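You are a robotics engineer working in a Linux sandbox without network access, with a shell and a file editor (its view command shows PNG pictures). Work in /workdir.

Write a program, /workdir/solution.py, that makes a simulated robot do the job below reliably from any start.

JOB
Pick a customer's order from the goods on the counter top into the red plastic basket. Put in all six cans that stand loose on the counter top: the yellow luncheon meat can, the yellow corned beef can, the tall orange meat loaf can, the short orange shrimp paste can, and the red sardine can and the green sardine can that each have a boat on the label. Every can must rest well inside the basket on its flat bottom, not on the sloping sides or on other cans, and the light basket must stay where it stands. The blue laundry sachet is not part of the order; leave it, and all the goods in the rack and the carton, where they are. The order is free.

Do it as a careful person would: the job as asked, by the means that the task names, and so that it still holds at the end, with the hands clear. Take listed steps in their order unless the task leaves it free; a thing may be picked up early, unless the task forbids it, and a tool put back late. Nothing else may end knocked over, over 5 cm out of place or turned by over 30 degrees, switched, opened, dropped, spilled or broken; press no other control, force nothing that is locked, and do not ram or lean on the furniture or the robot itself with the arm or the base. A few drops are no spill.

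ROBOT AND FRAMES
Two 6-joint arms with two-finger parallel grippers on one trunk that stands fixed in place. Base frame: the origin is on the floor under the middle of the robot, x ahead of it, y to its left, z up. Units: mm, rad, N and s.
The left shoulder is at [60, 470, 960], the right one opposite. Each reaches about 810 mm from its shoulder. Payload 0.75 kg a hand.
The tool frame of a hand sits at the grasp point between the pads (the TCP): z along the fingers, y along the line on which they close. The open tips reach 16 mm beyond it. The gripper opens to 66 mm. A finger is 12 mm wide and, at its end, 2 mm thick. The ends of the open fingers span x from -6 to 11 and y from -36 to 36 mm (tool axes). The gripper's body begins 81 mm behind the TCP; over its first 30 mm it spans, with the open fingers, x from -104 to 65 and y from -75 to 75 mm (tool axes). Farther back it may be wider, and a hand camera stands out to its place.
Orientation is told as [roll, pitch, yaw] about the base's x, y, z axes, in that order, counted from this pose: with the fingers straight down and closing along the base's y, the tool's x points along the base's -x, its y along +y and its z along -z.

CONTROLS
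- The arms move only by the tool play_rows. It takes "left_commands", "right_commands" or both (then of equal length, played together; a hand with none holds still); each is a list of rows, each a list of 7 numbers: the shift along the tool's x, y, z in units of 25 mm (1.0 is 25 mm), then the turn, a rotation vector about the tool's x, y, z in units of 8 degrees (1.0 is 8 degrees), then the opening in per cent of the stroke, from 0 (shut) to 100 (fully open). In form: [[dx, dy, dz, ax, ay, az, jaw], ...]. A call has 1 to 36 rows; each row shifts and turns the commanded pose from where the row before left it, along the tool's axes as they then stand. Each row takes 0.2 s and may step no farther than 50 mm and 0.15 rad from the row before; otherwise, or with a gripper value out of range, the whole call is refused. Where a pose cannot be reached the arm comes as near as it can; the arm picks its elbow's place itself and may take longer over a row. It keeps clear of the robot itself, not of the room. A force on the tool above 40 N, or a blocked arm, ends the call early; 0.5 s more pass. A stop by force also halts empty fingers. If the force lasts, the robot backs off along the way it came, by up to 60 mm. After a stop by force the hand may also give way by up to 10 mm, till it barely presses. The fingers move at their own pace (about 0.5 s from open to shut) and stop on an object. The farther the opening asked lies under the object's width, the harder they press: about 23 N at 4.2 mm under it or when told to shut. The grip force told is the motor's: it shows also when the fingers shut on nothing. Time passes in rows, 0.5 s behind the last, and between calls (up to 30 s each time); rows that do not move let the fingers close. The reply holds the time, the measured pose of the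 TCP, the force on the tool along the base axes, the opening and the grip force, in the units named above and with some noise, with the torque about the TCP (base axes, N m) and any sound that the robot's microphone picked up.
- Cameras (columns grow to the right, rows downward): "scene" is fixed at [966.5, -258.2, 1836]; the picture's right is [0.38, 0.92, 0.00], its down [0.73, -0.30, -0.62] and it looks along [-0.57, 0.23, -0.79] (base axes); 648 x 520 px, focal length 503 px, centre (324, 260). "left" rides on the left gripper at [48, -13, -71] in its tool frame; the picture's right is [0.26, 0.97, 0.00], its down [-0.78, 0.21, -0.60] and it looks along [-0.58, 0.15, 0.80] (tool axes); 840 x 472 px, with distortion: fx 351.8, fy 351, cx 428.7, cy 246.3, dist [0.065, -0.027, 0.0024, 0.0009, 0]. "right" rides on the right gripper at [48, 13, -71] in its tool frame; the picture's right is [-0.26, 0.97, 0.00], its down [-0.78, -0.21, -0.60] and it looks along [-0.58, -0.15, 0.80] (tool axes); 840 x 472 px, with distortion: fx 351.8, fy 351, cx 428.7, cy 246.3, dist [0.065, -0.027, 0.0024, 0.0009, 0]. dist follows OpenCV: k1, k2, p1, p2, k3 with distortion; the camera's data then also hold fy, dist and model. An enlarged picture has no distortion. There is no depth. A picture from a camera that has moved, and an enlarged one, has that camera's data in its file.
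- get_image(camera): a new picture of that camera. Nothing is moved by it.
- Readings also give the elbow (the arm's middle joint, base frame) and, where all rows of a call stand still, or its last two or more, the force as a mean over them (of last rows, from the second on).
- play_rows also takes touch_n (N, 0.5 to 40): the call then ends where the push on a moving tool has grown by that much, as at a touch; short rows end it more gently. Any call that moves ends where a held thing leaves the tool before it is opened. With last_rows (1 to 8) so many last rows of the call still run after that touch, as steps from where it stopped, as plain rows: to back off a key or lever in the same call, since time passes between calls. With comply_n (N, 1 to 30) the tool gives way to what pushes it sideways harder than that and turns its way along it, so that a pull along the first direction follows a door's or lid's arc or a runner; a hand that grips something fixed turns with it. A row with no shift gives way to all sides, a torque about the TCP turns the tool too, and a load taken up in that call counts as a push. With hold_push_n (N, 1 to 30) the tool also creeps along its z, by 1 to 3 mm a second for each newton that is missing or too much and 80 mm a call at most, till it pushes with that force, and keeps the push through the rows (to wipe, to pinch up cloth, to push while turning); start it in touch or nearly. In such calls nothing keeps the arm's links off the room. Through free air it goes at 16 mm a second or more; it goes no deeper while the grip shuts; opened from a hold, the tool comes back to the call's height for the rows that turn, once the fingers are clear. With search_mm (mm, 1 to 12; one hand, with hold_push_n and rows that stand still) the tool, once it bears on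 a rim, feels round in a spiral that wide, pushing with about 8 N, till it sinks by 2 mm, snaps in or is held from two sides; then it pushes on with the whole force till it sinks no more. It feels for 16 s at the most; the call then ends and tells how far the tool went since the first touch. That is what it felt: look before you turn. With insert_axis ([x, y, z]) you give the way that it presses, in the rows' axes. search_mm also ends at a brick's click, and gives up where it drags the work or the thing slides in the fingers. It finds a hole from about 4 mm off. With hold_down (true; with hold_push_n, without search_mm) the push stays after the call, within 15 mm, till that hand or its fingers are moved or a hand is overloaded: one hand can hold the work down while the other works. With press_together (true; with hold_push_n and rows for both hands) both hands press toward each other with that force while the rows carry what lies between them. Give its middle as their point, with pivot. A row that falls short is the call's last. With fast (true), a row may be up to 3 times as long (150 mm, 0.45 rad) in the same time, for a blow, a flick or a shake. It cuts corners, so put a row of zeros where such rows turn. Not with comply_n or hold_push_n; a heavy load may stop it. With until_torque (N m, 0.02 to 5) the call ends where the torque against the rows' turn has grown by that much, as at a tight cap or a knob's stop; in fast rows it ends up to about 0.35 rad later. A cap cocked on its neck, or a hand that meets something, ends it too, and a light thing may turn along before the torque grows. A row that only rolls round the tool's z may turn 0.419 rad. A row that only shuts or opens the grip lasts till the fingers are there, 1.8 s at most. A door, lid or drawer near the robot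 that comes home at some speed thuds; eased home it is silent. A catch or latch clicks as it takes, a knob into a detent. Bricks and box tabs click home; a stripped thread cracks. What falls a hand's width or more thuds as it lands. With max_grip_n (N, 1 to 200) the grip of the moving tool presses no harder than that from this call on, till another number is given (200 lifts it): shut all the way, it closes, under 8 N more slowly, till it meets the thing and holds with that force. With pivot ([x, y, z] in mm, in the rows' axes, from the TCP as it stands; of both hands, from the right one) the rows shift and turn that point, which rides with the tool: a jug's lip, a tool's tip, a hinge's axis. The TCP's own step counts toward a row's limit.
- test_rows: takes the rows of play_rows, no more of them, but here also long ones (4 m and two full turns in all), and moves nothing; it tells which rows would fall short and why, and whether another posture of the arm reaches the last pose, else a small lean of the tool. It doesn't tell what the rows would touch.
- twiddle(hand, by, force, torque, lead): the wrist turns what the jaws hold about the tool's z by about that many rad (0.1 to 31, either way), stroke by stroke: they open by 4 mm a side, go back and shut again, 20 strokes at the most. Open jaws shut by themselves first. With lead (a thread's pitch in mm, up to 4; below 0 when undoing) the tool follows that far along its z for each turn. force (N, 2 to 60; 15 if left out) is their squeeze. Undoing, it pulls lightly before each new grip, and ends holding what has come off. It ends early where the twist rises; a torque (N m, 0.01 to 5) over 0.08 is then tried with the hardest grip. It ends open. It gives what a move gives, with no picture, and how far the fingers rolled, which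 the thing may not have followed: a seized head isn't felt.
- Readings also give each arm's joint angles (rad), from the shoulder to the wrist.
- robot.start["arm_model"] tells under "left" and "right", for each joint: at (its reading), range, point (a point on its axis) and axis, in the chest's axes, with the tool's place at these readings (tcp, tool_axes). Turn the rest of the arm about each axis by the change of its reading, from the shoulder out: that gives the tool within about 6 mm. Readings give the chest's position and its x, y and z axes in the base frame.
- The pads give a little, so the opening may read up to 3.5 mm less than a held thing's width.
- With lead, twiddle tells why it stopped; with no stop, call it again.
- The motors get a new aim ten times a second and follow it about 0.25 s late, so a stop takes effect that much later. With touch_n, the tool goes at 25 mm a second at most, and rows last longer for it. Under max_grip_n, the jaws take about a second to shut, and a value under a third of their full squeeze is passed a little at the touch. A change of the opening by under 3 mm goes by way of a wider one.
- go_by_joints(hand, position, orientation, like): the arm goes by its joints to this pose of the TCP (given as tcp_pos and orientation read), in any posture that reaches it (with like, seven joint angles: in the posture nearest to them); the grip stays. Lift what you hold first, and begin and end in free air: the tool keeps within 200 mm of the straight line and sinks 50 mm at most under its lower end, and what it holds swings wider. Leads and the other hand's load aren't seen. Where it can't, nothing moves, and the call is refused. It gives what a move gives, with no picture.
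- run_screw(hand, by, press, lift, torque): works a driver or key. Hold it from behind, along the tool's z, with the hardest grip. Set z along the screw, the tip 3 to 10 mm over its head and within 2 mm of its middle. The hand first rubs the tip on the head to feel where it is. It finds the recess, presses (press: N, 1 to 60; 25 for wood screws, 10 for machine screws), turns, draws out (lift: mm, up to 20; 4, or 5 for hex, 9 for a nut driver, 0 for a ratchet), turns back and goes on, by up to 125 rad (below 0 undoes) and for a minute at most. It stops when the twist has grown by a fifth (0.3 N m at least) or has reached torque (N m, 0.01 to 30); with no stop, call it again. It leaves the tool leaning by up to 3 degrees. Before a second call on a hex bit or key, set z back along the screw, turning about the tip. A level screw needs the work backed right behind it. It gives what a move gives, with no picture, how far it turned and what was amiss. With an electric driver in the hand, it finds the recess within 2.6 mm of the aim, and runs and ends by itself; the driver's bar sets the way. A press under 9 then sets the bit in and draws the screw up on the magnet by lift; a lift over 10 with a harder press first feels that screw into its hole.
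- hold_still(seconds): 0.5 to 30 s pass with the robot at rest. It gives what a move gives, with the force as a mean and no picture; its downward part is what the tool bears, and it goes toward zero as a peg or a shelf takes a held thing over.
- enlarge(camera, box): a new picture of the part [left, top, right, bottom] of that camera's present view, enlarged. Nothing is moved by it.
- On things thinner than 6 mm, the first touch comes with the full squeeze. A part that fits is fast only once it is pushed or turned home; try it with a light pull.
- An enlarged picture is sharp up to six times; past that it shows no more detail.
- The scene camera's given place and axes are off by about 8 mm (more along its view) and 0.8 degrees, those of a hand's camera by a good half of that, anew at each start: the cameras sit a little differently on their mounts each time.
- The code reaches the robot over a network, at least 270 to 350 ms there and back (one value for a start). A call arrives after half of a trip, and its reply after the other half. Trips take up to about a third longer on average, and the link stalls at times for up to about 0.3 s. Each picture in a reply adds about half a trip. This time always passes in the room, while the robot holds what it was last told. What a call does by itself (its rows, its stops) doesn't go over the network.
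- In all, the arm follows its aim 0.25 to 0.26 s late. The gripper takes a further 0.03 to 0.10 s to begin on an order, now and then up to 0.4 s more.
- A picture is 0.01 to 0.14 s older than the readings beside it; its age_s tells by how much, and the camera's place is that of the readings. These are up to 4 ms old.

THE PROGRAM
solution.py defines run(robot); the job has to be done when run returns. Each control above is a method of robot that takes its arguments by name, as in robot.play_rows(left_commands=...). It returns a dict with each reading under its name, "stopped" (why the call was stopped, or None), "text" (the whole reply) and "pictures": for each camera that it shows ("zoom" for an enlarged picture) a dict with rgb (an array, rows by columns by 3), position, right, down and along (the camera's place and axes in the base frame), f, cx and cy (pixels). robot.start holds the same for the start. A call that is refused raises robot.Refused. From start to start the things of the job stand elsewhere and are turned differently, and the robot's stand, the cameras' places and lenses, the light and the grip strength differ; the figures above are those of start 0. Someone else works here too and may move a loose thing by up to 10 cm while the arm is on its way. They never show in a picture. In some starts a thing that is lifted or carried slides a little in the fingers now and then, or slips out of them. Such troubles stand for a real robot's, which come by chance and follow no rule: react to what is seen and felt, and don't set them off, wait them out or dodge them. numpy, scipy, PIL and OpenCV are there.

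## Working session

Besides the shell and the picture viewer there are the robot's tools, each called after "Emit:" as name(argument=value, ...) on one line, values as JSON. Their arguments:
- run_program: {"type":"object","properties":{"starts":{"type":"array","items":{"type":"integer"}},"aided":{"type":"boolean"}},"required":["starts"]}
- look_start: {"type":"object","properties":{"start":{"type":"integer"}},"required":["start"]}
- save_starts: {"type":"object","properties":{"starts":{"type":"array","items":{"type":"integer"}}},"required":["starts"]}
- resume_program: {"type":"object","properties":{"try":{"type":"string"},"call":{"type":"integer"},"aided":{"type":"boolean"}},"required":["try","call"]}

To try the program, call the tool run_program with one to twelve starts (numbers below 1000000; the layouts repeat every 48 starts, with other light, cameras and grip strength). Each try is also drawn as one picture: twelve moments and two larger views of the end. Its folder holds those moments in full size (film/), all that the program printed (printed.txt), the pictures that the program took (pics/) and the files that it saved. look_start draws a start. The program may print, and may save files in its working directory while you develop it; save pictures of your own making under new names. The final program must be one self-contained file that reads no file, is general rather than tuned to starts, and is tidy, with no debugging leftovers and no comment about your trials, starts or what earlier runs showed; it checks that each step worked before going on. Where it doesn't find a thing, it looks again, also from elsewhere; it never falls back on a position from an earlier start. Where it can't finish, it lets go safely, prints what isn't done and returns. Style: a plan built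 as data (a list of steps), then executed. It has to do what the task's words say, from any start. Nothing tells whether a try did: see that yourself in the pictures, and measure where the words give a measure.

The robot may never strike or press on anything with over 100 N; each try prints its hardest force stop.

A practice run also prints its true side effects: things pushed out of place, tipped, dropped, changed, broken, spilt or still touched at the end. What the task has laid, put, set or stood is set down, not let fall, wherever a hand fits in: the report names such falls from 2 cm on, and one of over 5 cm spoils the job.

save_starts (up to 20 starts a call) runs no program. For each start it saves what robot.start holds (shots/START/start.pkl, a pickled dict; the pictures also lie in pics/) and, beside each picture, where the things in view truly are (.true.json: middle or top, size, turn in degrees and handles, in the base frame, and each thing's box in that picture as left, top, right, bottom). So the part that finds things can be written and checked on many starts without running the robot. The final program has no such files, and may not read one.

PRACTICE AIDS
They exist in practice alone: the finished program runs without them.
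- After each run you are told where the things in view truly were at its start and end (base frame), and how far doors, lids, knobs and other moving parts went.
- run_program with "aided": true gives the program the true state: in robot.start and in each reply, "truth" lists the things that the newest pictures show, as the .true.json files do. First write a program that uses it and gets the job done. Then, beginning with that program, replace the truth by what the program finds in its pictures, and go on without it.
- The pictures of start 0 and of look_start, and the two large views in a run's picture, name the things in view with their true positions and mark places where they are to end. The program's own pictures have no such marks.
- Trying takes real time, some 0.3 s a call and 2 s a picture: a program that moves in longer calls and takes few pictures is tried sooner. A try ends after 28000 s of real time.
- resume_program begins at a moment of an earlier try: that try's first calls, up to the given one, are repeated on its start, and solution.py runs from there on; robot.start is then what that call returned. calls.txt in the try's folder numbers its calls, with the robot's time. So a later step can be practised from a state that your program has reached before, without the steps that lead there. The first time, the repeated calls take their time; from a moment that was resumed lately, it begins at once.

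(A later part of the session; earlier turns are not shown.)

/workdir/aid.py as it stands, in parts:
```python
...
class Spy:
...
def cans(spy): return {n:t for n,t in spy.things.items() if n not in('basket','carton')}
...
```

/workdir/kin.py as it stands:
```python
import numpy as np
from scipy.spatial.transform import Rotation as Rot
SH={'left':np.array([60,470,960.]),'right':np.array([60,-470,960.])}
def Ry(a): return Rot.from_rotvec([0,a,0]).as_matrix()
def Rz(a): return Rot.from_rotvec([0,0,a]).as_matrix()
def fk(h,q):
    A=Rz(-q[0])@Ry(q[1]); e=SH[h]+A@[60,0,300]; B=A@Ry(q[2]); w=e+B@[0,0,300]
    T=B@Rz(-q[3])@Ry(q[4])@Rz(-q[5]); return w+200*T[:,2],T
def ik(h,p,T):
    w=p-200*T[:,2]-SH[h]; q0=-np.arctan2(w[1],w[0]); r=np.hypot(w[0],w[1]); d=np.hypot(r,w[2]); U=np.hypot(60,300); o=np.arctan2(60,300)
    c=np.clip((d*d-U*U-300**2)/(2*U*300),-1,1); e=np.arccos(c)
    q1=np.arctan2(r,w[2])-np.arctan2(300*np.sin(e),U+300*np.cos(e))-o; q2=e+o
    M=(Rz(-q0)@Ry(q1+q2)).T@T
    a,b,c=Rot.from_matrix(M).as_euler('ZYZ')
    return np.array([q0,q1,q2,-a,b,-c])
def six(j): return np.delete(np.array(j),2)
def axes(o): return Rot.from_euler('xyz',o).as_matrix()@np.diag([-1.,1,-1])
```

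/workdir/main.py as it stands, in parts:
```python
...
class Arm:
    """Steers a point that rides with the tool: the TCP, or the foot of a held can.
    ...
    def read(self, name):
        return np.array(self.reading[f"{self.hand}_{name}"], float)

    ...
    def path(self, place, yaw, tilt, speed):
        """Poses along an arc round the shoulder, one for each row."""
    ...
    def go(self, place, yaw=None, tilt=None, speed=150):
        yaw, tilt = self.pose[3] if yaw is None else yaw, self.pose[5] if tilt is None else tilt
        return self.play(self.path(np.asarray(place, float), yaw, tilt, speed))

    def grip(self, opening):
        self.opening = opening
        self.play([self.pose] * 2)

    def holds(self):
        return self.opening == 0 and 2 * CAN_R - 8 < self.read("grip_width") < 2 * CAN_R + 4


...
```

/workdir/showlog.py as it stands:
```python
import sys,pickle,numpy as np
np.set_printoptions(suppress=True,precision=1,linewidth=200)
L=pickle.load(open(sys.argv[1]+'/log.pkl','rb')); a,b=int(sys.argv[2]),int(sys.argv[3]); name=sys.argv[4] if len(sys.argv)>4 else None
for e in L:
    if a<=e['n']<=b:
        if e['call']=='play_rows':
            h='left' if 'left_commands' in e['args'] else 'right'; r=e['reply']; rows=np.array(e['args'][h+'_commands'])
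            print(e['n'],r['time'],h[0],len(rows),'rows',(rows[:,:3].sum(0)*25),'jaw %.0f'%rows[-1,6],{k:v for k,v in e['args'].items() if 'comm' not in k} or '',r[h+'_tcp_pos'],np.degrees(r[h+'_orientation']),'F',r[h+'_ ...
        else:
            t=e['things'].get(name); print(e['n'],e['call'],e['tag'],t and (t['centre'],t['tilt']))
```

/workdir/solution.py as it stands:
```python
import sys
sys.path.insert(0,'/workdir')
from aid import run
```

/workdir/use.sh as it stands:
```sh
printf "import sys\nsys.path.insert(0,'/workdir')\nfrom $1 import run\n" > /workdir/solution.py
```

```bash
cd /workdir; cut -c1-200 runs/012_start10/notes.txt | head -64; echo; grep -n -A14 -E "MOVE.*meat loaf" runs/012_start14/notes.txt | cut -c1-200 | tail -32
```

```text
CALIB left [ 2.1 -1.4 -1.3  0.5 -0.1  5.9] 0.9362339288032477
CALIB right [-0.1  2.3  1.4 -1.7 -2.7  3.2] 1.1042789303675167
MOVE 14 t 37.4 shrimp paste can right [ 485. -142.] tilt 10 -> [ 392. -104.] False 0
   lid 16 [  36.8   -1.1 -125.1] err [-0.8  1.  -0.9]
   lid 19 [ -0.5  -0.1 -27.4] err [ 0.2 -0.7 -3.5]
   lid 21 [ 0.4 -0.6  9.1] err [-0.5 -0.9 -2.6]
   STOP 23 stopped in row 7 (right hand): the held thing left the tool; the commanded pose is now the measured one []
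TROUBLE the can slipped out of the fingers
   trouble 25 err [ 0.2 -0.2 -4.2] true-read [ -55.3    6.8 -110.6] true-goal [ 38. -31.] footz 911 tilt 90 lean 0 w 0.2 F [-4.3 -1.2  1.2] basket [445.0, 73.0]
TIPPED {'name': 'shrimp paste can', 'centre': [430.0, -135.0, 947.0], 'size': [54.0, 54.0, 54.0], 'yaw': -95.0, 'tilt': 90, 'foot_top_z': [911.0, 982.0]}
MOVE 30 t 76.0 luncheon meat can left [364. 273.] tilt 28 -> [481. 127.] True [0.0, 0.05000000074505806]
   lid 32 [ 71.2   1.  -92.2] err [-2.6  0.3  0. ]
   lid 35 [  0.   -0.7 -30.5] err [-0.3  2.3 -0.2]
   lid 37 [ 0.4 -0.   9.1] err [-0.6  2.5  0.6]
   load 40 err [-0.9  1.7 -0.5] true-read [ 0.  -0.1 -0.2] true-goal [-117.  145.] footz 1033 tilt 0 lean 0 w 52.6 F [ -9.6   7.  -10.6] basket [445.0, 73.0]
   load 42 err [ 0.6  1.4 -2.2] true-read [ 1.4 -2.4  2.5] true-goal [ 2. -1.] footz 1033 tilt 2 lean 0 w 52.6 F [-16.6  19.  -15.5] basket [445.0, 73.0]
   z1019 43 err [-0.5  2.2 -4.6] F [ 20.6 -22.    9.7]
   z989 44 err [-1.4  1.8 -5.1] F [ 19.7 -22.    7. ]
   z938 45 err [-3.   1.7 -4.9] F [ 16.6 -18.6   3.2]
   load 46 err [-3.   1.7 -4.9] true-read [ 1.6 -2.9 -0.8] true-goal [ 0. -3.] footz 936 tilt 1 lean 0 w 52.6 F [ 16.6 -18.6   3.2] basket [445.0, 73.0]
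   down 48 err [-1.1  0.5  2.1] true-read [ 0.1 -2.8 -0.8] true-goal [ 2. -4.] footz 923 tilt 0 lean 0 w 52.6 F [ 6.3 -6.3 11.9] basket [445.0, 73.0]
   open 50 err [-1.3  0.9  0.2] true-read [  1.   -3.1 -76.6] true-goal [ 2. -4.] footz 923 tilt 0 lean 0 w 59.8 F [ 2.1 -2.6  6. ] basket [445.0, 73.0]
   left 52 err [-0.   2.1 -3.8] true-read [  -0.3   -4.3 -136.8] true-goal [ 2. -4.] footz 923 tilt 0 lean 0 w 59.8 F [-15.8  16.5  -9. ] basket [445.0, 73.0]
TIPPED {'name': 'shrimp paste can', 'centre': [430.0, -135.0, 947.0], 'size': [54.0, 54.0, 54.0], 'yaw': -95.0, 'tilt': 90, 'foot_top_z': [911.0, 982.0]}
MOVE 56 t 115.2 meat loaf can right [ 549. -243.] tilt 41 -> [487.  46.] True [0.0, 0.07999999821186066]
   lid 58 [ 82.1  -2.3 -93.3] err [-2.7  1.5  1.1]
   lid 61 [ -0.6   0.9 -28.8] err [-1.7  0.3 -1. ]
   lid 63 [0.3 0.9 9.1] err [-1.7 -0.7 -0.1]
   load 66 err [-0.3  0.4  1.1] true-read [-1.   0.6  1.3] true-goal [  63. -288.] footz 1037 tilt 1 lean 0 w 52.8 F [-8.7 -3.4 -9.8] basket [445.0, 73.0]
   load 68 err [-0.8 -1.4  0.8] true-read [-4.2 -0.6 -0.5] true-goal [-5. -2.] footz 1031 tilt 6 lean 6 w 52.8 F [-13.  -16.3  -8.1] basket [445.0, 73.0]
   z1019 69 err [-2.3 -0.  -0.4] F [0.9 2.  5. ]
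   z989 70 err [-1.3  1.4  2.6] F [-12.4 -15.3  -7. ]
   z938 71 err [-2.2  0.3 -3.5] F [21.  27.7  3. ]
   load 72 err [-2.2  0.3 -3.5] true-read [-1.1  2.   0.3] true-goal [-2.  1.] footz 931 tilt 1 lean 0 w 52.8 F [21.  27.7  3. ] basket [445.0, 73.0]
   down 74 err [-0.8  2.   2.6] true-read [-1.3  1.3  0.2] true-goal [0. 3.] footz 923 tilt 0 lean 0 w 52.8 F [10.3 12.7 10.3] basket [445.0, 73.0]
   open 76 err [-1.4  0.5  0.4] true-read [ -0.3   3.3 -75.2] true-goal [0. 3.] footz 923 tilt 0 lean 0 w 59.6 F [2.4 4.7 3.8] basket [445.0, 73.0]
   left 79 err [-0.9 -0.  -3.6] true-read [  -0.8    3.8 -144. ] true-goal [0. 3.] footz 923 tilt 0 lean 2 w 59.6 F [20.9 27.2  9.8] basket [445.0, 73.0]
TIPPED {'name': 'shrimp paste can', 'centre': [430.0, -135.0, 947.0], 'size': [54.0, 54.0, 54.0], 'yaw': -95.0, 'tilt': 90, 'foot_top_z': [911.0, 982.0]}
MOVE 83 t 154.7 red left [538. 309.] tilt 10 -> [415. 136.] True [0.009999999776482582, 0.05000000074505806]
   lid 85 [ 38.2  -0.3 -91.5] err [-0.6  0.6 -0.7]
   lid 88 [ -1.8   0.2 -30.5] err [-0.5  2.7 -2.8]
   lid 90 [ 0.1  0.5 11. ] err [-0.8  2.3 -3.8]
   load 93 err [ 0.1  3.2 -1.8] true-read [-0.8 -0.1 -0.4] true-goal [124. 173.] footz 1035 tilt 1 lean 0 w 52.7 F [-24.6   7.7 -17.5] basket [445.0, 73.0]
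   load 95 err [ 0.3  2.7 -4.2] true-read [ 0.7 -0.7 -0.5] true-goal [1. 2.] footz 1029 tilt 0 lean 0 w 52.7 F [ 20.8 -18.   10.7] basket [445.0, 73.0]
   z1019 96 err [ 0.4  3.3 -3.6] F [ 20.  -18.   10.3]
   z989 97 err [-0.1  3.2 -2.9] F [ 19.3 -17.4   6.7]
   z938 98 err [-0.4  3.1  0.2] F [ 12.3 -12.8   4.4]
   load 99 err [-0.4  3.1  0.2] true-read [ 0.2  0.1 -0.8] true-goal [0. 0.] footz 940 tilt 0 lean 0 w 52.7 F [ 12.3 -12.8   4.4] basket [445.0, 73.0]
   down 101 err [-0.1  1.8  6.7] true-read [-0.3  0.3 -0.2] true-goal [ 0. -1.] footz 923 tilt 0 lean 0 w 52.7 F [ 6.9 -6.2 18.1] basket [445.0, 73.0]
   open 103 err [-0.5  2.3  1.7] true-read [  1.2  -1.1 -72. ] true-goal [ 0. -1.] footz 923 tilt 0 lean 0 w 59.9 F [ 2.2 -2.   6.1] basket [445.0, 73.0]
   left 105 err [ 0.6  1.8 -3. ] true-read [   0.1   -0.6 -136. ] true-goal [ 0. -1.] footz 923 tilt 0 lean 0 w 59.9 F [-13.9  13.8  -8. ] basket [445.0, 73.0]
TIPPED {'name': 'shrimp paste can', 'centre': [430.0, -135.0, 947.0], 'size': [54.0, 54.0, 54.0], 'yaw': -95.0, 'tilt': 90, 'foot_top_z': [911.0, 982.0]}
MOVE 109 t 190.8 green right [ 389. -186.] tilt 28 -> [433.   4.] True [0.0, 0.09000000357627869]
   lid 111 [ 71.8  -0.3 -93.2] err [-2.4 -1.6  1. ]
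   lid 114 [  0.4  -0.  -29.8] err [-1.4 -1.2 -0.1]
   lid 116 [-0.1 -0.   9. ] err [-1.3 -1.1  0.8]
   load 119 err [-0.4  0.2  3.4] true-read [-0.2  0.5 -0.2] true-goal [ -43. -188.] footz 1037 tilt 1 lean 0 w 52.8 F [-10.   -9.   -9.6] basket [445.0, 73.0]
   load 121 err [-0.6 -4.9 -2.9] true-read [-1.4 -0.1 -3.9] true-goal [-2. -5.] footz 1026 tilt 2 lean 3 w 52.7 F [-10.7 -13.5  -7.4] basket [445.0, 73.0]
   z1019 122 err [ 0.4 -2.3 -4.3] F [-19.1 -21.4 -16.2]
   z989 123 err [-1.4 -1.2 -1.8] F [22.8 27.4  8.7]
   z938 124 err [-2.3 -1.9 -1.5] F [19.4 23.8  5.1]
   load 125 err [-2.3 -1.9 -1.5] true-read [-0.1  1.7 -3. ] true-goal [-1.  1.] footz 934 tilt 1 lean 0 w 52.7 F [19.4 23.8  5.1] basket [445.0, 73.0]
   down 127 err [0.1 1.3 7.9] true-read [-1.4 -0.1 -3.1] true-goal [1. 3.] footz 923 tilt 0 lean 0 w 52.7 F [5.2 6.8 8.9] basket [445.0, 73.0]
   open 129 err [-0.8 -0.2  7.6] true-read [ -0.4   1.5 -80.4] true-goal [1. 3.] footz 923 tilt 0 lean 0 w 59.4 F [-1.9 -2.6  1.5] basket [445.0, 73.0]

30:MOVE 67 t 129.5 meat loaf can right [ 388. -220.] tilt 53 -> [429. 130.] True [0.009999999776482582, 0.1599999964237213]
31-   lid 69 [ 83.3  -1.5 -93.2] err [-3.3 -1.6  1. ]
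32-   lid 72 [ -0.7  -1.5 -30.3] err [-0.7 -1.6  0.7]
33-   lid 74 [-1.5 -1.3 10.1] err [-0.7  0.4  0.5]
34-   STOP 76 stopped in row 7 (right hand): the held thing left the tool; the commanded pose is now the measured one []
35-TROUBLE the can slipped out of the fingers
36-   trouble 78 err [ 0.6 -0.5 -0.3] true-read [  76.3   65.4 -139.2] true-goal [  36. -284.] footz 914 tilt 90 lean 0 w 0.2 F [ 0.  -0.2  4.6] basket [387.0, 145.0]
37-TIPPED {'name': 'meat loaf can', 'centre': [465.0, -154.0, 947.0], 'size': [54.0, 54.0, 88.0], 'yaw': 128.0, 'tilt': 90, 'foot_top_z': [914.0, 980.0]}
38-MOVE 82 t 158.8 green left [323. -87.] tilt 35 -> [432. 124.] True [0.0, 0.029999999329447746]
39-   lid 84 [ 81.4   0.9 -87.2] err [-1.5  0.7 -5.1]
40-   lid 87 [  0.7  -0.  -29.5] err [-0.4 -0.4 -5.5]
41-   lid 89 [ 0.6 -1.2 11.9] err [ 0.4  0.7 -6.9]
42-   load 92 err [ 1.6 -0.1 -5.2] true-read [-1.9 -1.8 -1.8] true-goal [-108. -214.] footz 1034 tilt 1 lean 0 w 53.3 F [ 2.9 -5.3  3.6] basket [387.0, 145.0]
43-   load 94 err [-1.2 -0.4 -0.5] true-read [-1.8 -0.6 -2.2] true-goal [-3. -1.] footz 1031 tilt 1 lean 0 w 53.3 F [ 13.4 -15.4   5.6] basket [387.0, 145.0]
44-   z1019 95 err [-2.1  0.3 -1.3] F [ 13.  -14.9   4.7]
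```

```bash
cd /workdir; python3 showlog.py runs/012_start10 20 25 "shrimp paste can" | cut -c1-200;  python3 showlog.py runs/012_start14 73 78 "meat loaf can" | cut -c1-200; grep -E "load|down" runs/012_start14/notes.txt | cut -c1-120 | head -24; grep -E "load|down" runs/012_start10/notes.txt | cut -c1-120 | tail -4
cat > exp2.py <<'E'
import sys; sys.path.insert(0,'/workdir')
import aid, main as M, numpy as np
from aid import log
def run(robot):
    r=aid.Spy(robot); S=robot.start; h='right'
    r.start={**r.hold_still(seconds=0.5)}
    arm=M.Arm(r,h); r.get_image(camera=h)
    name=min(aid.cans(r),key=lambda n:np.linalg.norm(np.array(r.things[n]['centre'])-arm.tcp)); H=r.things[name]['size'][2]
    def rel():
        r.get_image(camera=h); t=r.things[name]; print(r.t,name,'foot %.0f'%t['foot_top_z'][0],'tilt',t['tilt'],'lid-tcp',np.array(t['centre'])+[0,0,H/2]-arm.tcp,arm.read('grip_width')); return t
    t=rel(); p=np.r_[t['centre'][:2],920+H-27]
    for k in range(4):
        arm.go(p,speed=40); arm.grip(0); rel(); print(arm.go(p+[0,0,115],speed=90)); t=rel()
        if not arm.holds(): break
        arm.go(p,speed=60); arm.grip(66); rel()
E
sh use.sh exp2
```

```text
20 63.9 r 5 rows [ 7.7 -1.8 42.4] jaw 100  [484.3, -142.2, 964.9] [ 2.3 -9.4 65.3] F [15.1, 12.3, 2.8] 66.3 
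21 get_image lid10 shrimp paste can ([485.0, -142.0, 947.0], 0)
22 65.7 r 2 rows [0. 0. 0.] jaw 0  [484.0, -142.4, 965.0] [ 2.4 -9.4 65.6] F [9.6, 5.9, 0.2] 52.5 
23 68.3 r 7 rows [ -18.3    5.7 -122.5] jaw 0  [484.3, -143.7, 1079.8] [  2.1 -11.3  65.7] F [4.5, 3.5, 2.3] 0.2 stopped in row 7 (right hand): the held thing left the tool; the commanded pose is now 
24 go_by_joints lid10 shrimp paste can ([430.0, -135.0, 947.0], 90)
25 get_image trouble shrimp paste can ([430.0, -135.0, 947.0], 90)
73 147.9 r 5 rows [32.4 -1.8 24. ] jaw 100  [388.0, -218.0, 997.6] [  0.9 -52.1  51.5] F [1.8, -0.1, 5.3] 66.0 
74 get_image lid10 meat loaf can ([388.0, -220.0, 964.0], 0)
75 149.8 r 2 rows [0. 0. 0.] jaw 0  [389.3, -219.5, 996.5] [  2.  -52.2  49.3] F [1.4, -2.3, 1.4] 52.3 
76 152.7 r 7 rows [-109.1    0.4  -81.8] jaw 0  [387.7, -219.3, 1119.0] [ -0.2 -53.5  52.2] F [0.9, 2.2, 1.9] 0.2 stopped in row 7 (right hand): the held thing left the tool; the commanded pose is now
77 go_by_joints lid10 meat loaf can ([465.0, -154.0, 947.0], 90)
78 get_image trouble meat loaf can ([465.0, -154.0, 947.0], 90)
   load 24 err [-0.7  0.2  1.4] true-read [0.4 1.  0.6] true-goal [18. 21.] footz 1039 tilt 1 lean 0 w 52.6 F [-19.6 -17
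   load 26 err [ 0.2 -1.6  1.5] true-read [-0.2  1.6  0.5] true-goal [0. 0.] footz 1035 tilt 1 lean 0 w 52.6 F [19.4 19.
   load 30 err [-0.2  0.3  2.6] true-read [-0.8  1.8  0.8] true-goal [0. 4.] footz 936 tilt 1 lean 0 w 52.6 F [1.5 1.7 4
   down 32 err [1.  1.9 7.5] true-read [-1.2  1.4  1.1] true-goal [0. 3.] footz 920 tilt 0 lean 0 w 52.6 F [ 6.8  7.7 15
   load 51 err [-1.  -0.6  3.4] true-read [2.3 3.7 3.9] true-goal [  38. -289.] footz 1035 tilt 6 lean 6 w 52.5 F [ 14. 
   load 53 err [-2.3 -2.5  1.1] true-read [ -3.7   3.5 -15.1] true-goal [-6.  1.] footz 1016 tilt 7 lean 0 w 52.5 F [  8
   load 57 err [-1.3  0.5  0.6] true-read [-5.5  4.9 -0.7] true-goal [-6.  6.] footz 933 tilt 7 lean 0 w 52.5 F [ 3.  -1
   down 59 err [ 0.8 -0.6  8.7] true-read [-6.1  6.  -0.1] true-goal [-4.  5.] footz 922 tilt 5 lean 0 w 52.5 F [ 0.3 -3
   load 92 err [ 1.6 -0.1 -5.2] true-read [-1.9 -1.8 -1.8] true-goal [-108. -214.] footz 1034 tilt 1 lean 0 w 53.3 F [ 2
   load 94 err [-1.2 -0.4 -0.5] true-read [-1.8 -0.6 -2.2] true-goal [-3. -1.] footz 1031 tilt 1 lean 0 w 53.3 F [ 13.4 
   load 98 err [-0.1  2.8 -1.1] true-read [-1.2  1.5 -2.1] true-goal [-1.  3.] footz 932 tilt 1 lean 0 w 53.3 F [ 0.8 -0
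   down 100 err [4.  0.8 7. ] true-read [-2.1  2.1 -1.9] true-goal [2. 0.] footz 923 tilt 0 lean 0 w 53.3 F [ 1.8 -2.5 1
   load 118 err [0.7 1.9 0.9] true-read [ 0.3 -2.2  0.6] true-goal [ 54. 432.] footz 1034 tilt 0 lean 0 w 52.9 F [ -8.3 
   load 120 err [ 3.2  1.2 -1.7] true-read [-2.2 -3.2  5. ] true-goal [ 1. -2.] footz 1035 tilt 4 lean 0 w 52.9 F [-17.1
   load 124 err [ 0.7  4.6 -3.4] true-read [-0.1 -4.   4.3] true-goal [-1. -2.] footz 942 tilt 3 lean 0 w 52.9 F [ 17.3 
   down 126 err [ 1.8  3.2 -0.7] true-read [-0.1 -3.6  4.6] true-goal [ 1. -5.] footz 923 tilt 3 lean 0 w 52.9 F [ 3.8 -
   load 144 err [0.1 0.7 0.7] true-read [-1.3 -3.6  0.8] true-goal [ 49. 163.] footz 1034 tilt 1 lean 0 w 53.0 F [-11.5 
   load 146 err [ 1.8 -0.1 -0.3] true-read [-4.8 -1.9  0.6] true-goal [-3. -2.] footz 1034 tilt 1 lean 0 w 53.0 F [-10.1
   load 150 err [-0.8  0.9 -0.9] true-read [-3.9 -2.3 -0.3] true-goal [-4. -2.] footz 937 tilt 1 lean 0 w 53.0 F [ 0.1 -
   down 152 err [ 0.9 -0.2  4.7] true-read [-4.7 -1.8  0.6] true-goal [-3. -3.] footz 923 tilt 1 lean 0 w 52.9 F [ 3.9 -
   load 170 err [ 0.5 -0.1  1.3] true-read [-0.1 -1.8  0.8] true-goal [144. 289.] footz 1035 tilt 1 lean 0 w 52.7 F [-14
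   load 172 err [ 2.5  1.9 -0. ] true-read [-3.5 -4.9  3.3] true-goal [-1. -3.] footz 1036 tilt 3 lean 0 w 52.7 F [-11.4
   load 176 err [-0.7  1.2 -0.9] true-read [-0.4 -3.8  3. ] true-goal [-1. -4.] footz 940 tilt 2 lean 0 w 52.7 F [-0.8 -
   down 178 err [ 1.1 -0.   1.9] true-read [-0.8 -2.8  3.5] true-goal [ 1. -4.] footz 923 tilt 1 lean 0 w 52.7 F [ 3.8 -
   load 146 err [ 0.1  3.9 -1.1] true-read [-0.1 -1.1 -0.5] true-goal [178. 342.] footz 1035 tilt 1 lean 0 w 52.6 F [-22
   load 148 err [ 3.3  3.4 -0.9] true-read [-0.3 -0.4 -2.8] true-goal [3. 3.] footz 1029 tilt 2 lean 0 w 52.6 F [-20.8  
   load 152 err [ 0.   3.  -4.3] true-read [-0.1  1.1 -2.8] true-goal [1. 2.] footz 932 tilt 3 lean 0 w 52.6 F [ 19.2 -1
   down 154 err [2.3 2.7 5.6] true-read [-0.2  1.3 -3.6] true-goal [2. 1.] footz 923 tilt 2 lean 0 w 52.6 F [ 18.1 -14.5
```

Emit:
resume_program(try="012_start10", call=21, aided=true)

```text
start 10: the program ran to its end; ended at 74 s after 10 calls; force stops 0; side effects: shrimp paste can was let fall 3 cm into its place; picture: runs/013_start10/film.png
truly, at the start (base frame, mm): shrimp paste can middle [485.0, -142.0, 947.0], turned -71.0 degrees; plastic basket middle [445.0, 73.0, 963.0], turned 92.0 degrees; luncheon meat can middle [364.0, 273.0, 964.0], turned 96.0 degrees; boat-label sardine can middle [389.0, -186.0, 964.0], turned 100.0 degrees; boat-label sardine can middle [538.0, 309.0, 964.0], turned 113.0 degrees; corned beef can middle [580.0, 410.0, 964.0], turned -101.0 degrees; meat loaf can middle [549.0, -243.0, 964.0], turned -27.0 degrees; red basket handle middle [509.0, 76.0, 1010.0], turned to -0.0 degrees (shut 0.0, open 180.0)
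truly, at the end (base frame, mm): shrimp paste can middle [499.0, -147.0, 947.0], turned -71.0 degrees; plastic basket middle [445.0, 73.0, 963.0], turned 92.0 degrees; luncheon meat can middle [364.0, 273.0, 964.0], turned 96.0 degrees; boat-label sardine can middle [389.0, -186.0, 964.0], turned 100.0 degrees; boat-label sardine can middle [538.0, 309.0, 964.0], turned 113.0 degrees; corned beef can middle [580.0, 410.0, 964.0], turned -101.0 degrees; meat loaf can middle [549.0, -243.0, 964.0], turned -27.0 degrees; cloth drawer middle [498.0, -91.0, 848.0], slid to 0.0 (shut 0.0, open 280.0); red basket handle middle [509.0, 76.0, 1010.0], turned to -0.0 degrees (shut 0.0, open 180.0); price card middle [680.0, -300.0, 920.0], turned -82.0 degrees; laundry sachet middle [700.0, 43.0, 926.0], turned -90.0 degrees; crossed-out price card middle [870.0, -170.0, 920.0], turned -94.0 degrees; crossed-out price card middle [870.0, -290.0, 920.0], turned -85.0 degrees
truly, parts that move: red basket handle turns from 0 (shut) to 180 (open) degrees: -0 at the start, -0 to -0 on the way, -0 at the end; cloth drawer slides from 0 (shut) to 280 (open) mm: 0 at the start, 0 to 0 on the way, 0 at the end; sardine carton right flap turns from 0 (shut) to 194 (open) degrees: 186 at the start, 186 to 186 on the way, 186 at the end
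66.2 shrimp paste can foot 920 tilt 0 lid-tcp [ 0.9  0.6 12. ] 66.3
69.9 shrimp paste can foot 920 tilt 0 lid-tcp [ 0.7  1.6 33.5] 52.3
stopped in row 7 (right hand): the held thing left the tool; the commanded pose is now the measured one
73.9 shrimp paste can foot 920 tilt 0 lid-tcp [ 13.   -5.3 -85.5] 0.1
```

Emit:
resume_program(try="012_start14", call=74, aided=true)

```text
start 14: the program ran to its end; ended at 156 s after 10 calls; force stops 0; side effects: loaf box was dropped, not set down; meat loaf can was let fall 7 cm into its place; picture: runs/014_start14/film.png
truly, at the start (base frame, mm): shrimp paste can middle [481.0, -84.0, 947.0], turned 3.0 degrees; plastic basket middle [386.0, 145.0, 963.0], turned 97.0 degrees; luncheon meat can middle [401.0, 369.0, 964.0], turned 75.0 degrees; boat-label sardine can middle [323.0, -87.0, 964.0], turned -90.0 degrees; boat-label sardine can middle [492.0, 419.0, 964.0], turned -106.0 degrees; corned beef can middle [437.0, 504.0, 964.0], turned 180.0 degrees; meat loaf can middle [388.0, -220.0, 964.0], turned 141.0 degrees; red basket handle middle [450.0, 153.0, 1010.0], turned to -0.0 degrees (shut 0.0, open 180.0); sardine carton front flap middle [593.0, 350.0, 983.0], turned to 248.0 degrees (shut 0.0, open 252.0); price card middle [630.0, -400.0, 920.0], turned -82.0 degrees; card drawer middle [448.0, 382.0, 848.0], slid to 0.0 (shut 0.0, open 280.0)
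truly, at the end (base frame, mm): shrimp paste can middle [423.0, 194.0, 950.0], turned 84.0 degrees; plastic basket middle [387.0, 145.0, 963.0], turned 97.0 degrees; luncheon meat can middle [401.0, 369.0, 964.0], turned 75.0 degrees; boat-label sardine can middle [323.0, -87.0, 964.0], turned -90.0 degrees; boat-label sardine can middle [492.0, 419.0, 964.0], turned -106.0 degrees; corned beef can middle [437.0, 504.0, 964.0], turned 180.0 degrees; meat loaf can middle [439.0, -157.0, 947.0], turned 143.0 degrees; red basket handle middle [451.0, 153.0, 1010.0], turned to -0.0 degrees (shut 0.0, open 180.0); laundry sachet middle [650.0, 66.0, 926.0], turned -90.0 degrees
truly, parts that move: red basket handle turns from 0 (shut) to 180 (open) degrees: -0 at the start, -0 to -0 on the way, -0 at the end; sardine carton front flap turns from 0 (shut) to 252 (open) degrees: 248 at the start, 248 to 248 on the way, 248 at the end; card drawer slides from 0 (shut) to 280 (open) mm: 0 at the start, 0 to 0 on the way, 0 at the end; sardine carton right flap turns from 0 (shut) to 194 (open) degrees: 186 at the start, 186 to 186 on the way, 186 at the end
147.3 meat loaf can foot 920 tilt 0 lid-tcp [ 0.7 -1.8 12.8] 66.1
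151.1 meat loaf can foot 920 tilt 0 lid-tcp [-2.6  1.5 26.4] 52.9
stopped in row 7 (right hand): the held thing left the tool; the commanded pose is now the measured one
155.5 meat loaf can foot 915 tilt 90 lid-tcp [  53.    64.4 -110.2] 0.0
```

```bash
cd /workdir && ls && ls src t runs && wc -l src/* aid.py vis.py kin.py && cat build.sh use.sh && cat src/p0_head.py src/p1_geom.py
```

```text
__pycache__
aid.py
build.sh
dev.py
exp1.py
exp2.py
kin.py
lib.py
main.py
mont.py
mot.py
pics
runs
shots
showlog.py
solution.py
src
start0
t
t1.py
t2.py
t3.py
t4.py
tplan.py
use.sh
v
vis.py
runs:
003_start0
004_start5
005_start11
006_start0
007_start8
008_start10
008_start14
008_start2
008_start9
009_start18
009_start21
009_start24
010_start18
010_start21
011_start21
012_start10
012_start14
013_start10
014_start14

src:
p0_head.py
p1_geom.py
p2_plan.py
p3a_view.py
p3b_eyes.py
p4_arm.py
p5_job.py

t:
camerr.py
fing.py
   84 src/p0_head.py
  141 src/p1_geom.py
  193 src/p2_plan.py
  137 src/p3a_view.py
   24 src/p3b_eyes.py
  131 src/p4_arm.py
  127 src/p5_job.py
   84 aid.py
   28 vis.py
   17 kin.py
  966 total
cd /workdir; cat src/p*.py > main.py
printf "import sys\nsys.path.insert(0,'/workdir')\nfrom $1 import run\n" > /workdir/solution.py
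"""Picks the six loose cans from the counter top into the red basket.

The counter is surveyed in pictures, a list of moves is planned from a model of
the arms and hands, and the moves are carried out one by one under the eye of
the hand cameras. After every move the counter is surveyed again, and the rest
of the list is planned anew from what is seen.
"""
from contextlib import suppress
from dataclasses import dataclass, replace
from functools import lru_cache, partial

import cv2
import numpy as np
from scipy.spatial.transform import Rotation

# Sizes, in mm.
COUNTER_Z = 920.0
CAN_R = 27.0
TALL, SHORT = 87.5, 54.0
FLOOR_Z = COUNTER_Z + 3.0           # the basket's flat bottom
FLOOR_AXES = (125.0, 92.0)
RIM_AXES = (134.5, 100.0)
RIM_R = 3.5
RIM_Z = COUNTER_Z + 86.0
HANDLE_Z = RIM_Z + 8.0              # the handle lies folded on the rim
CARTON_HALF = (95.0, 125.0)
CARTON_Z = COUNTER_Z + 103.0
FLAP = 95.0

SHOULDER = {"left": np.array([60.0, 470.0, 960.0]), "right": np.array([60.0, -470.0, 960.0])}
HANDS = tuple(SHOULDER)
ARM = 605.8                         # shoulder to wrist, stretched
REACH = 594.0                       # as far as it is stretched here
HAND = 200.0                        # wrist to TCP
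STROKE = 66.0
UP = np.array([0.0, 0.0, 1.0])

ORDER = ("yellow", "yellow", "orange", "short", "red", "green")


@dataclass(eq=False)
class Can:
    kind: str
    xy: np.ndarray
    packed: bool = False

    @property
    def height(self):
        return SHORT if self.kind == "short" else TALL

    @property
    def top(self):
        return (FLOOR_Z if self.packed else COUNTER_Z) + self.height


@dataclass
class Scene:
    """What stands on the counter; basket and carton are (x, y, yaw)."""
    basket: np.ndarray
    cans: list
    carton: np.ndarray = None
    sachet: np.ndarray = None

    @property
    def loose(self):
        return [can for can in self.cans if not can.packed]

    @property
    def packed(self):
        return [can for can in self.cans if can.packed]


@dataclass
class Move:
    """One step of the plan: a hand takes a can and stands it somewhere else."""
    can: Can
    hand: str
    tilt: float
    pick_yaw: float
    goal: np.ndarray
    goal_yaw: float
    into_basket: bool


# ---------------------------------------------------------------- geometry

def heading(yaw):
    yaw = np.asarray(yaw)
    return np.stack([np.cos(yaw), np.sin(yaw)], -1)


def turned(xy, yaw):
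    x, y, c, s = xy[..., 0], xy[..., 1], np.cos(yaw), np.sin(yaw)
    return np.stack([c * x - s * y, s * x + c * y], -1)


def at_height(xy, z):
    xy = np.asarray(xy, float)
    return np.concatenate([xy, np.broadcast_to(z, xy.shape[:-1])[..., None]], -1)


def length(v):
    return np.linalg.norm(v, axis=-1)


def wrap(angle):
    return (angle + np.pi) % (2 * np.pi) - np.pi


def oval(pose, axes, count):
    ring = heading(np.linspace(0, 2 * np.pi, count, endpoint=False)) * axes
    return pose[:2] + turned(ring, pose[2])


def depth_inside(pose, axes, xy):
    """How far points lie inside an oval (negative outside)."""
    local = turned(xy - pose[:2], -pose[2]) / axes
    edge = oval(pose, axes, 180)
    return np.sign(1 - length(local)) * length(xy[..., None, :] - edge).min(-1)


def tool_axes(yaw, tilt):
    """The fingers lean by `tilt` from straight down toward `yaw`, and close level."""
    return Rotation.from_euler("xyz", [0, -tilt, yaw]).as_matrix() @ np.diag([-1.0, 1.0, -1.0])


def bearing(hand, xy):
    offset = xy[..., :2] - SHOULDER[hand][:2]
    return np.arctan2(offset[..., 1], offset[..., 0])


def stretch(hand, tcp, yaw, tilt, strict=True):
    """Shoulder-to-wrist distance of a pose; if strict, beyond reach where the posture is cramped."""
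    level = heading(yaw) * np.sin(tilt)[..., None]
    offset = tcp[..., :2] - HAND * level - SHOULDER[hand][:2]
    out, rise = length(offset), tcp[..., 2] + HAND * np.cos(tilt) - SHOULDER[hand][2]
    span = np.hypot(out, rise)
    slope = np.arctan2(rise, out) - np.arccos(np.minimum(span / ARM, 1))
    along = (offset * level).sum(-1) / out
    bend = np.cos(slope) * along - np.sin(slope) * np.cos(tilt)
    good = (out > 110) & (along > -0.05) & (bend < 0.96) & (bend > -0.53)
    return np.where(good | (not strict), span, 2 * ARM)


def block(low, high):
    """Points that fill a box."""
    axes = [np.linspace(a, b, int(abs(b - a) / 1.4) + 2) for a, b in zip(low, high)]
    return np.stack(np.meshgrid(*axes, indexing="ij"), -1).reshape(-1, 3)


@lru_cache(None)
def hand_points(opening):
    """Points on the skin of a hand, in its tool frame."""
    boxes = [((-55, -75, -110), (25, 75, -81)),         # body
             ((40, -27, -90), (65, 27, -66)),           # camera, of either hand
             ((-104, -25, -140), (-55, 25, -88)),       # block on the far side
             ((-35, -35, -235), (35, 35, -110))]        # wrist
    for z in np.arange(16, -81, -1.5):
        grown = min((16 - z) / 66, 1)
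        for side in (-1, 1):
            boxes.append(((-6 - 18 * grown, side * opening / 2, z),
                          (11 + 16 * grown, side * (opening / 2 + 2.5 + 22 * grown), z)))
    skins = []
    for low, high in boxes:
        points = block(low, high)
        skins.append(points[((points == low) | (points == high)).any(1)])
    return np.vstack(skins)


GAP_CELL, GAP_HALF = 2.0, 120


@lru_cache(None)
def underside(tilt, opening):
    """Height of a hand's underside over the TCP, as a map seen from above."""
    points = hand_points(opening) @ tool_axes(0, tilt).T
    cell = np.clip(np.rint(points[:, :2] / GAP_CELL).astype(int) + GAP_HALF, 0, 2 * GAP_HALF)
    heights = np.full((2 * GAP_HALF + 1,) * 2, 1e3)
    np.minimum.at(heights, tuple(cell.T), points[:, 2])
    return heights


@lru_cache(None)
def gap_table(tilt, opening, radius, rise):
    """Gap between a hand and a post whose top is `rise` over the TCP, by the post's place.

    Parts far from the TCP count as larger, since the hand's lean is not known well.
    """
    heights = underside(tilt, opening)
    table = np.full(heights.shape, 60.0, np.float32)
    for above in range(-24, 41, 2):
        solid = (heights <= rise + above).astype(np.uint8)
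        if solid.any():
            outside, inside = (cv2.distanceTransform(m, cv2.DIST_L2, 5) for m in (1 - solid, solid))
            aside = (outside - np.maximum(inside - 1, 0)) * GAP_CELL - radius
            gap = np.hypot(np.maximum(aside, 0), max(above, 0)) + np.minimum(np.maximum(aside, above), 0)
            table = np.minimum(table, gap)
    far = length(np.moveaxis(np.indices(table.shape), 0, -1) - GAP_HALF) * GAP_CELL
    return table - (0.05 * np.maximum(far - radius - 40, 0)).astype(np.float32)


def hand_gap(xy, z, yaw, tilt, opening, posts, radius, top):
    """Smallest gap between a hand that comes down to (xy, z) and a set of like posts."""
    table = gap_table(float(tilt), opening, radius, round(top - z))
    local = turned((posts - xy[..., None, :]).astype(np.float32), np.float32(-yaw))
    cell = np.clip(np.rint(local / GAP_CELL).astype(int) + GAP_HALF, 0, 2 * GAP_HALF)
    return table[cell[..., 0], cell[..., 1]].min(-1)


def carton_posts(carton):
    """The outline of the carton with its open flaps, seen from above."""
    x, y = CARTON_HALF
    corners = np.array([(x, -y - FLAP), (-x, -y - FLAP), (-x, -y), (-x - 36, -y), (-x - 36, y),
                        (-x, y), (-x, y + FLAP), (x, y + FLAP)])
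    edges = [np.linspace(a, b, int(length(b - a) / 8) + 2) for a, b in zip(corners, corners[1:])]
    return carton[:2] + turned(np.vstack(edges), carton[2])


def carton_gap(carton, xy):
    """Distance from points to that outline (negative within it)."""
    outline = carton_posts(carton).astype(np.float32)
    gaps = [-cv2.pointPolygonTest(outline, (float(x), float(y)), True) for x, y in xy.reshape(-1, 2)]
    return np.reshape(gaps, xy.shape[:-1])
```

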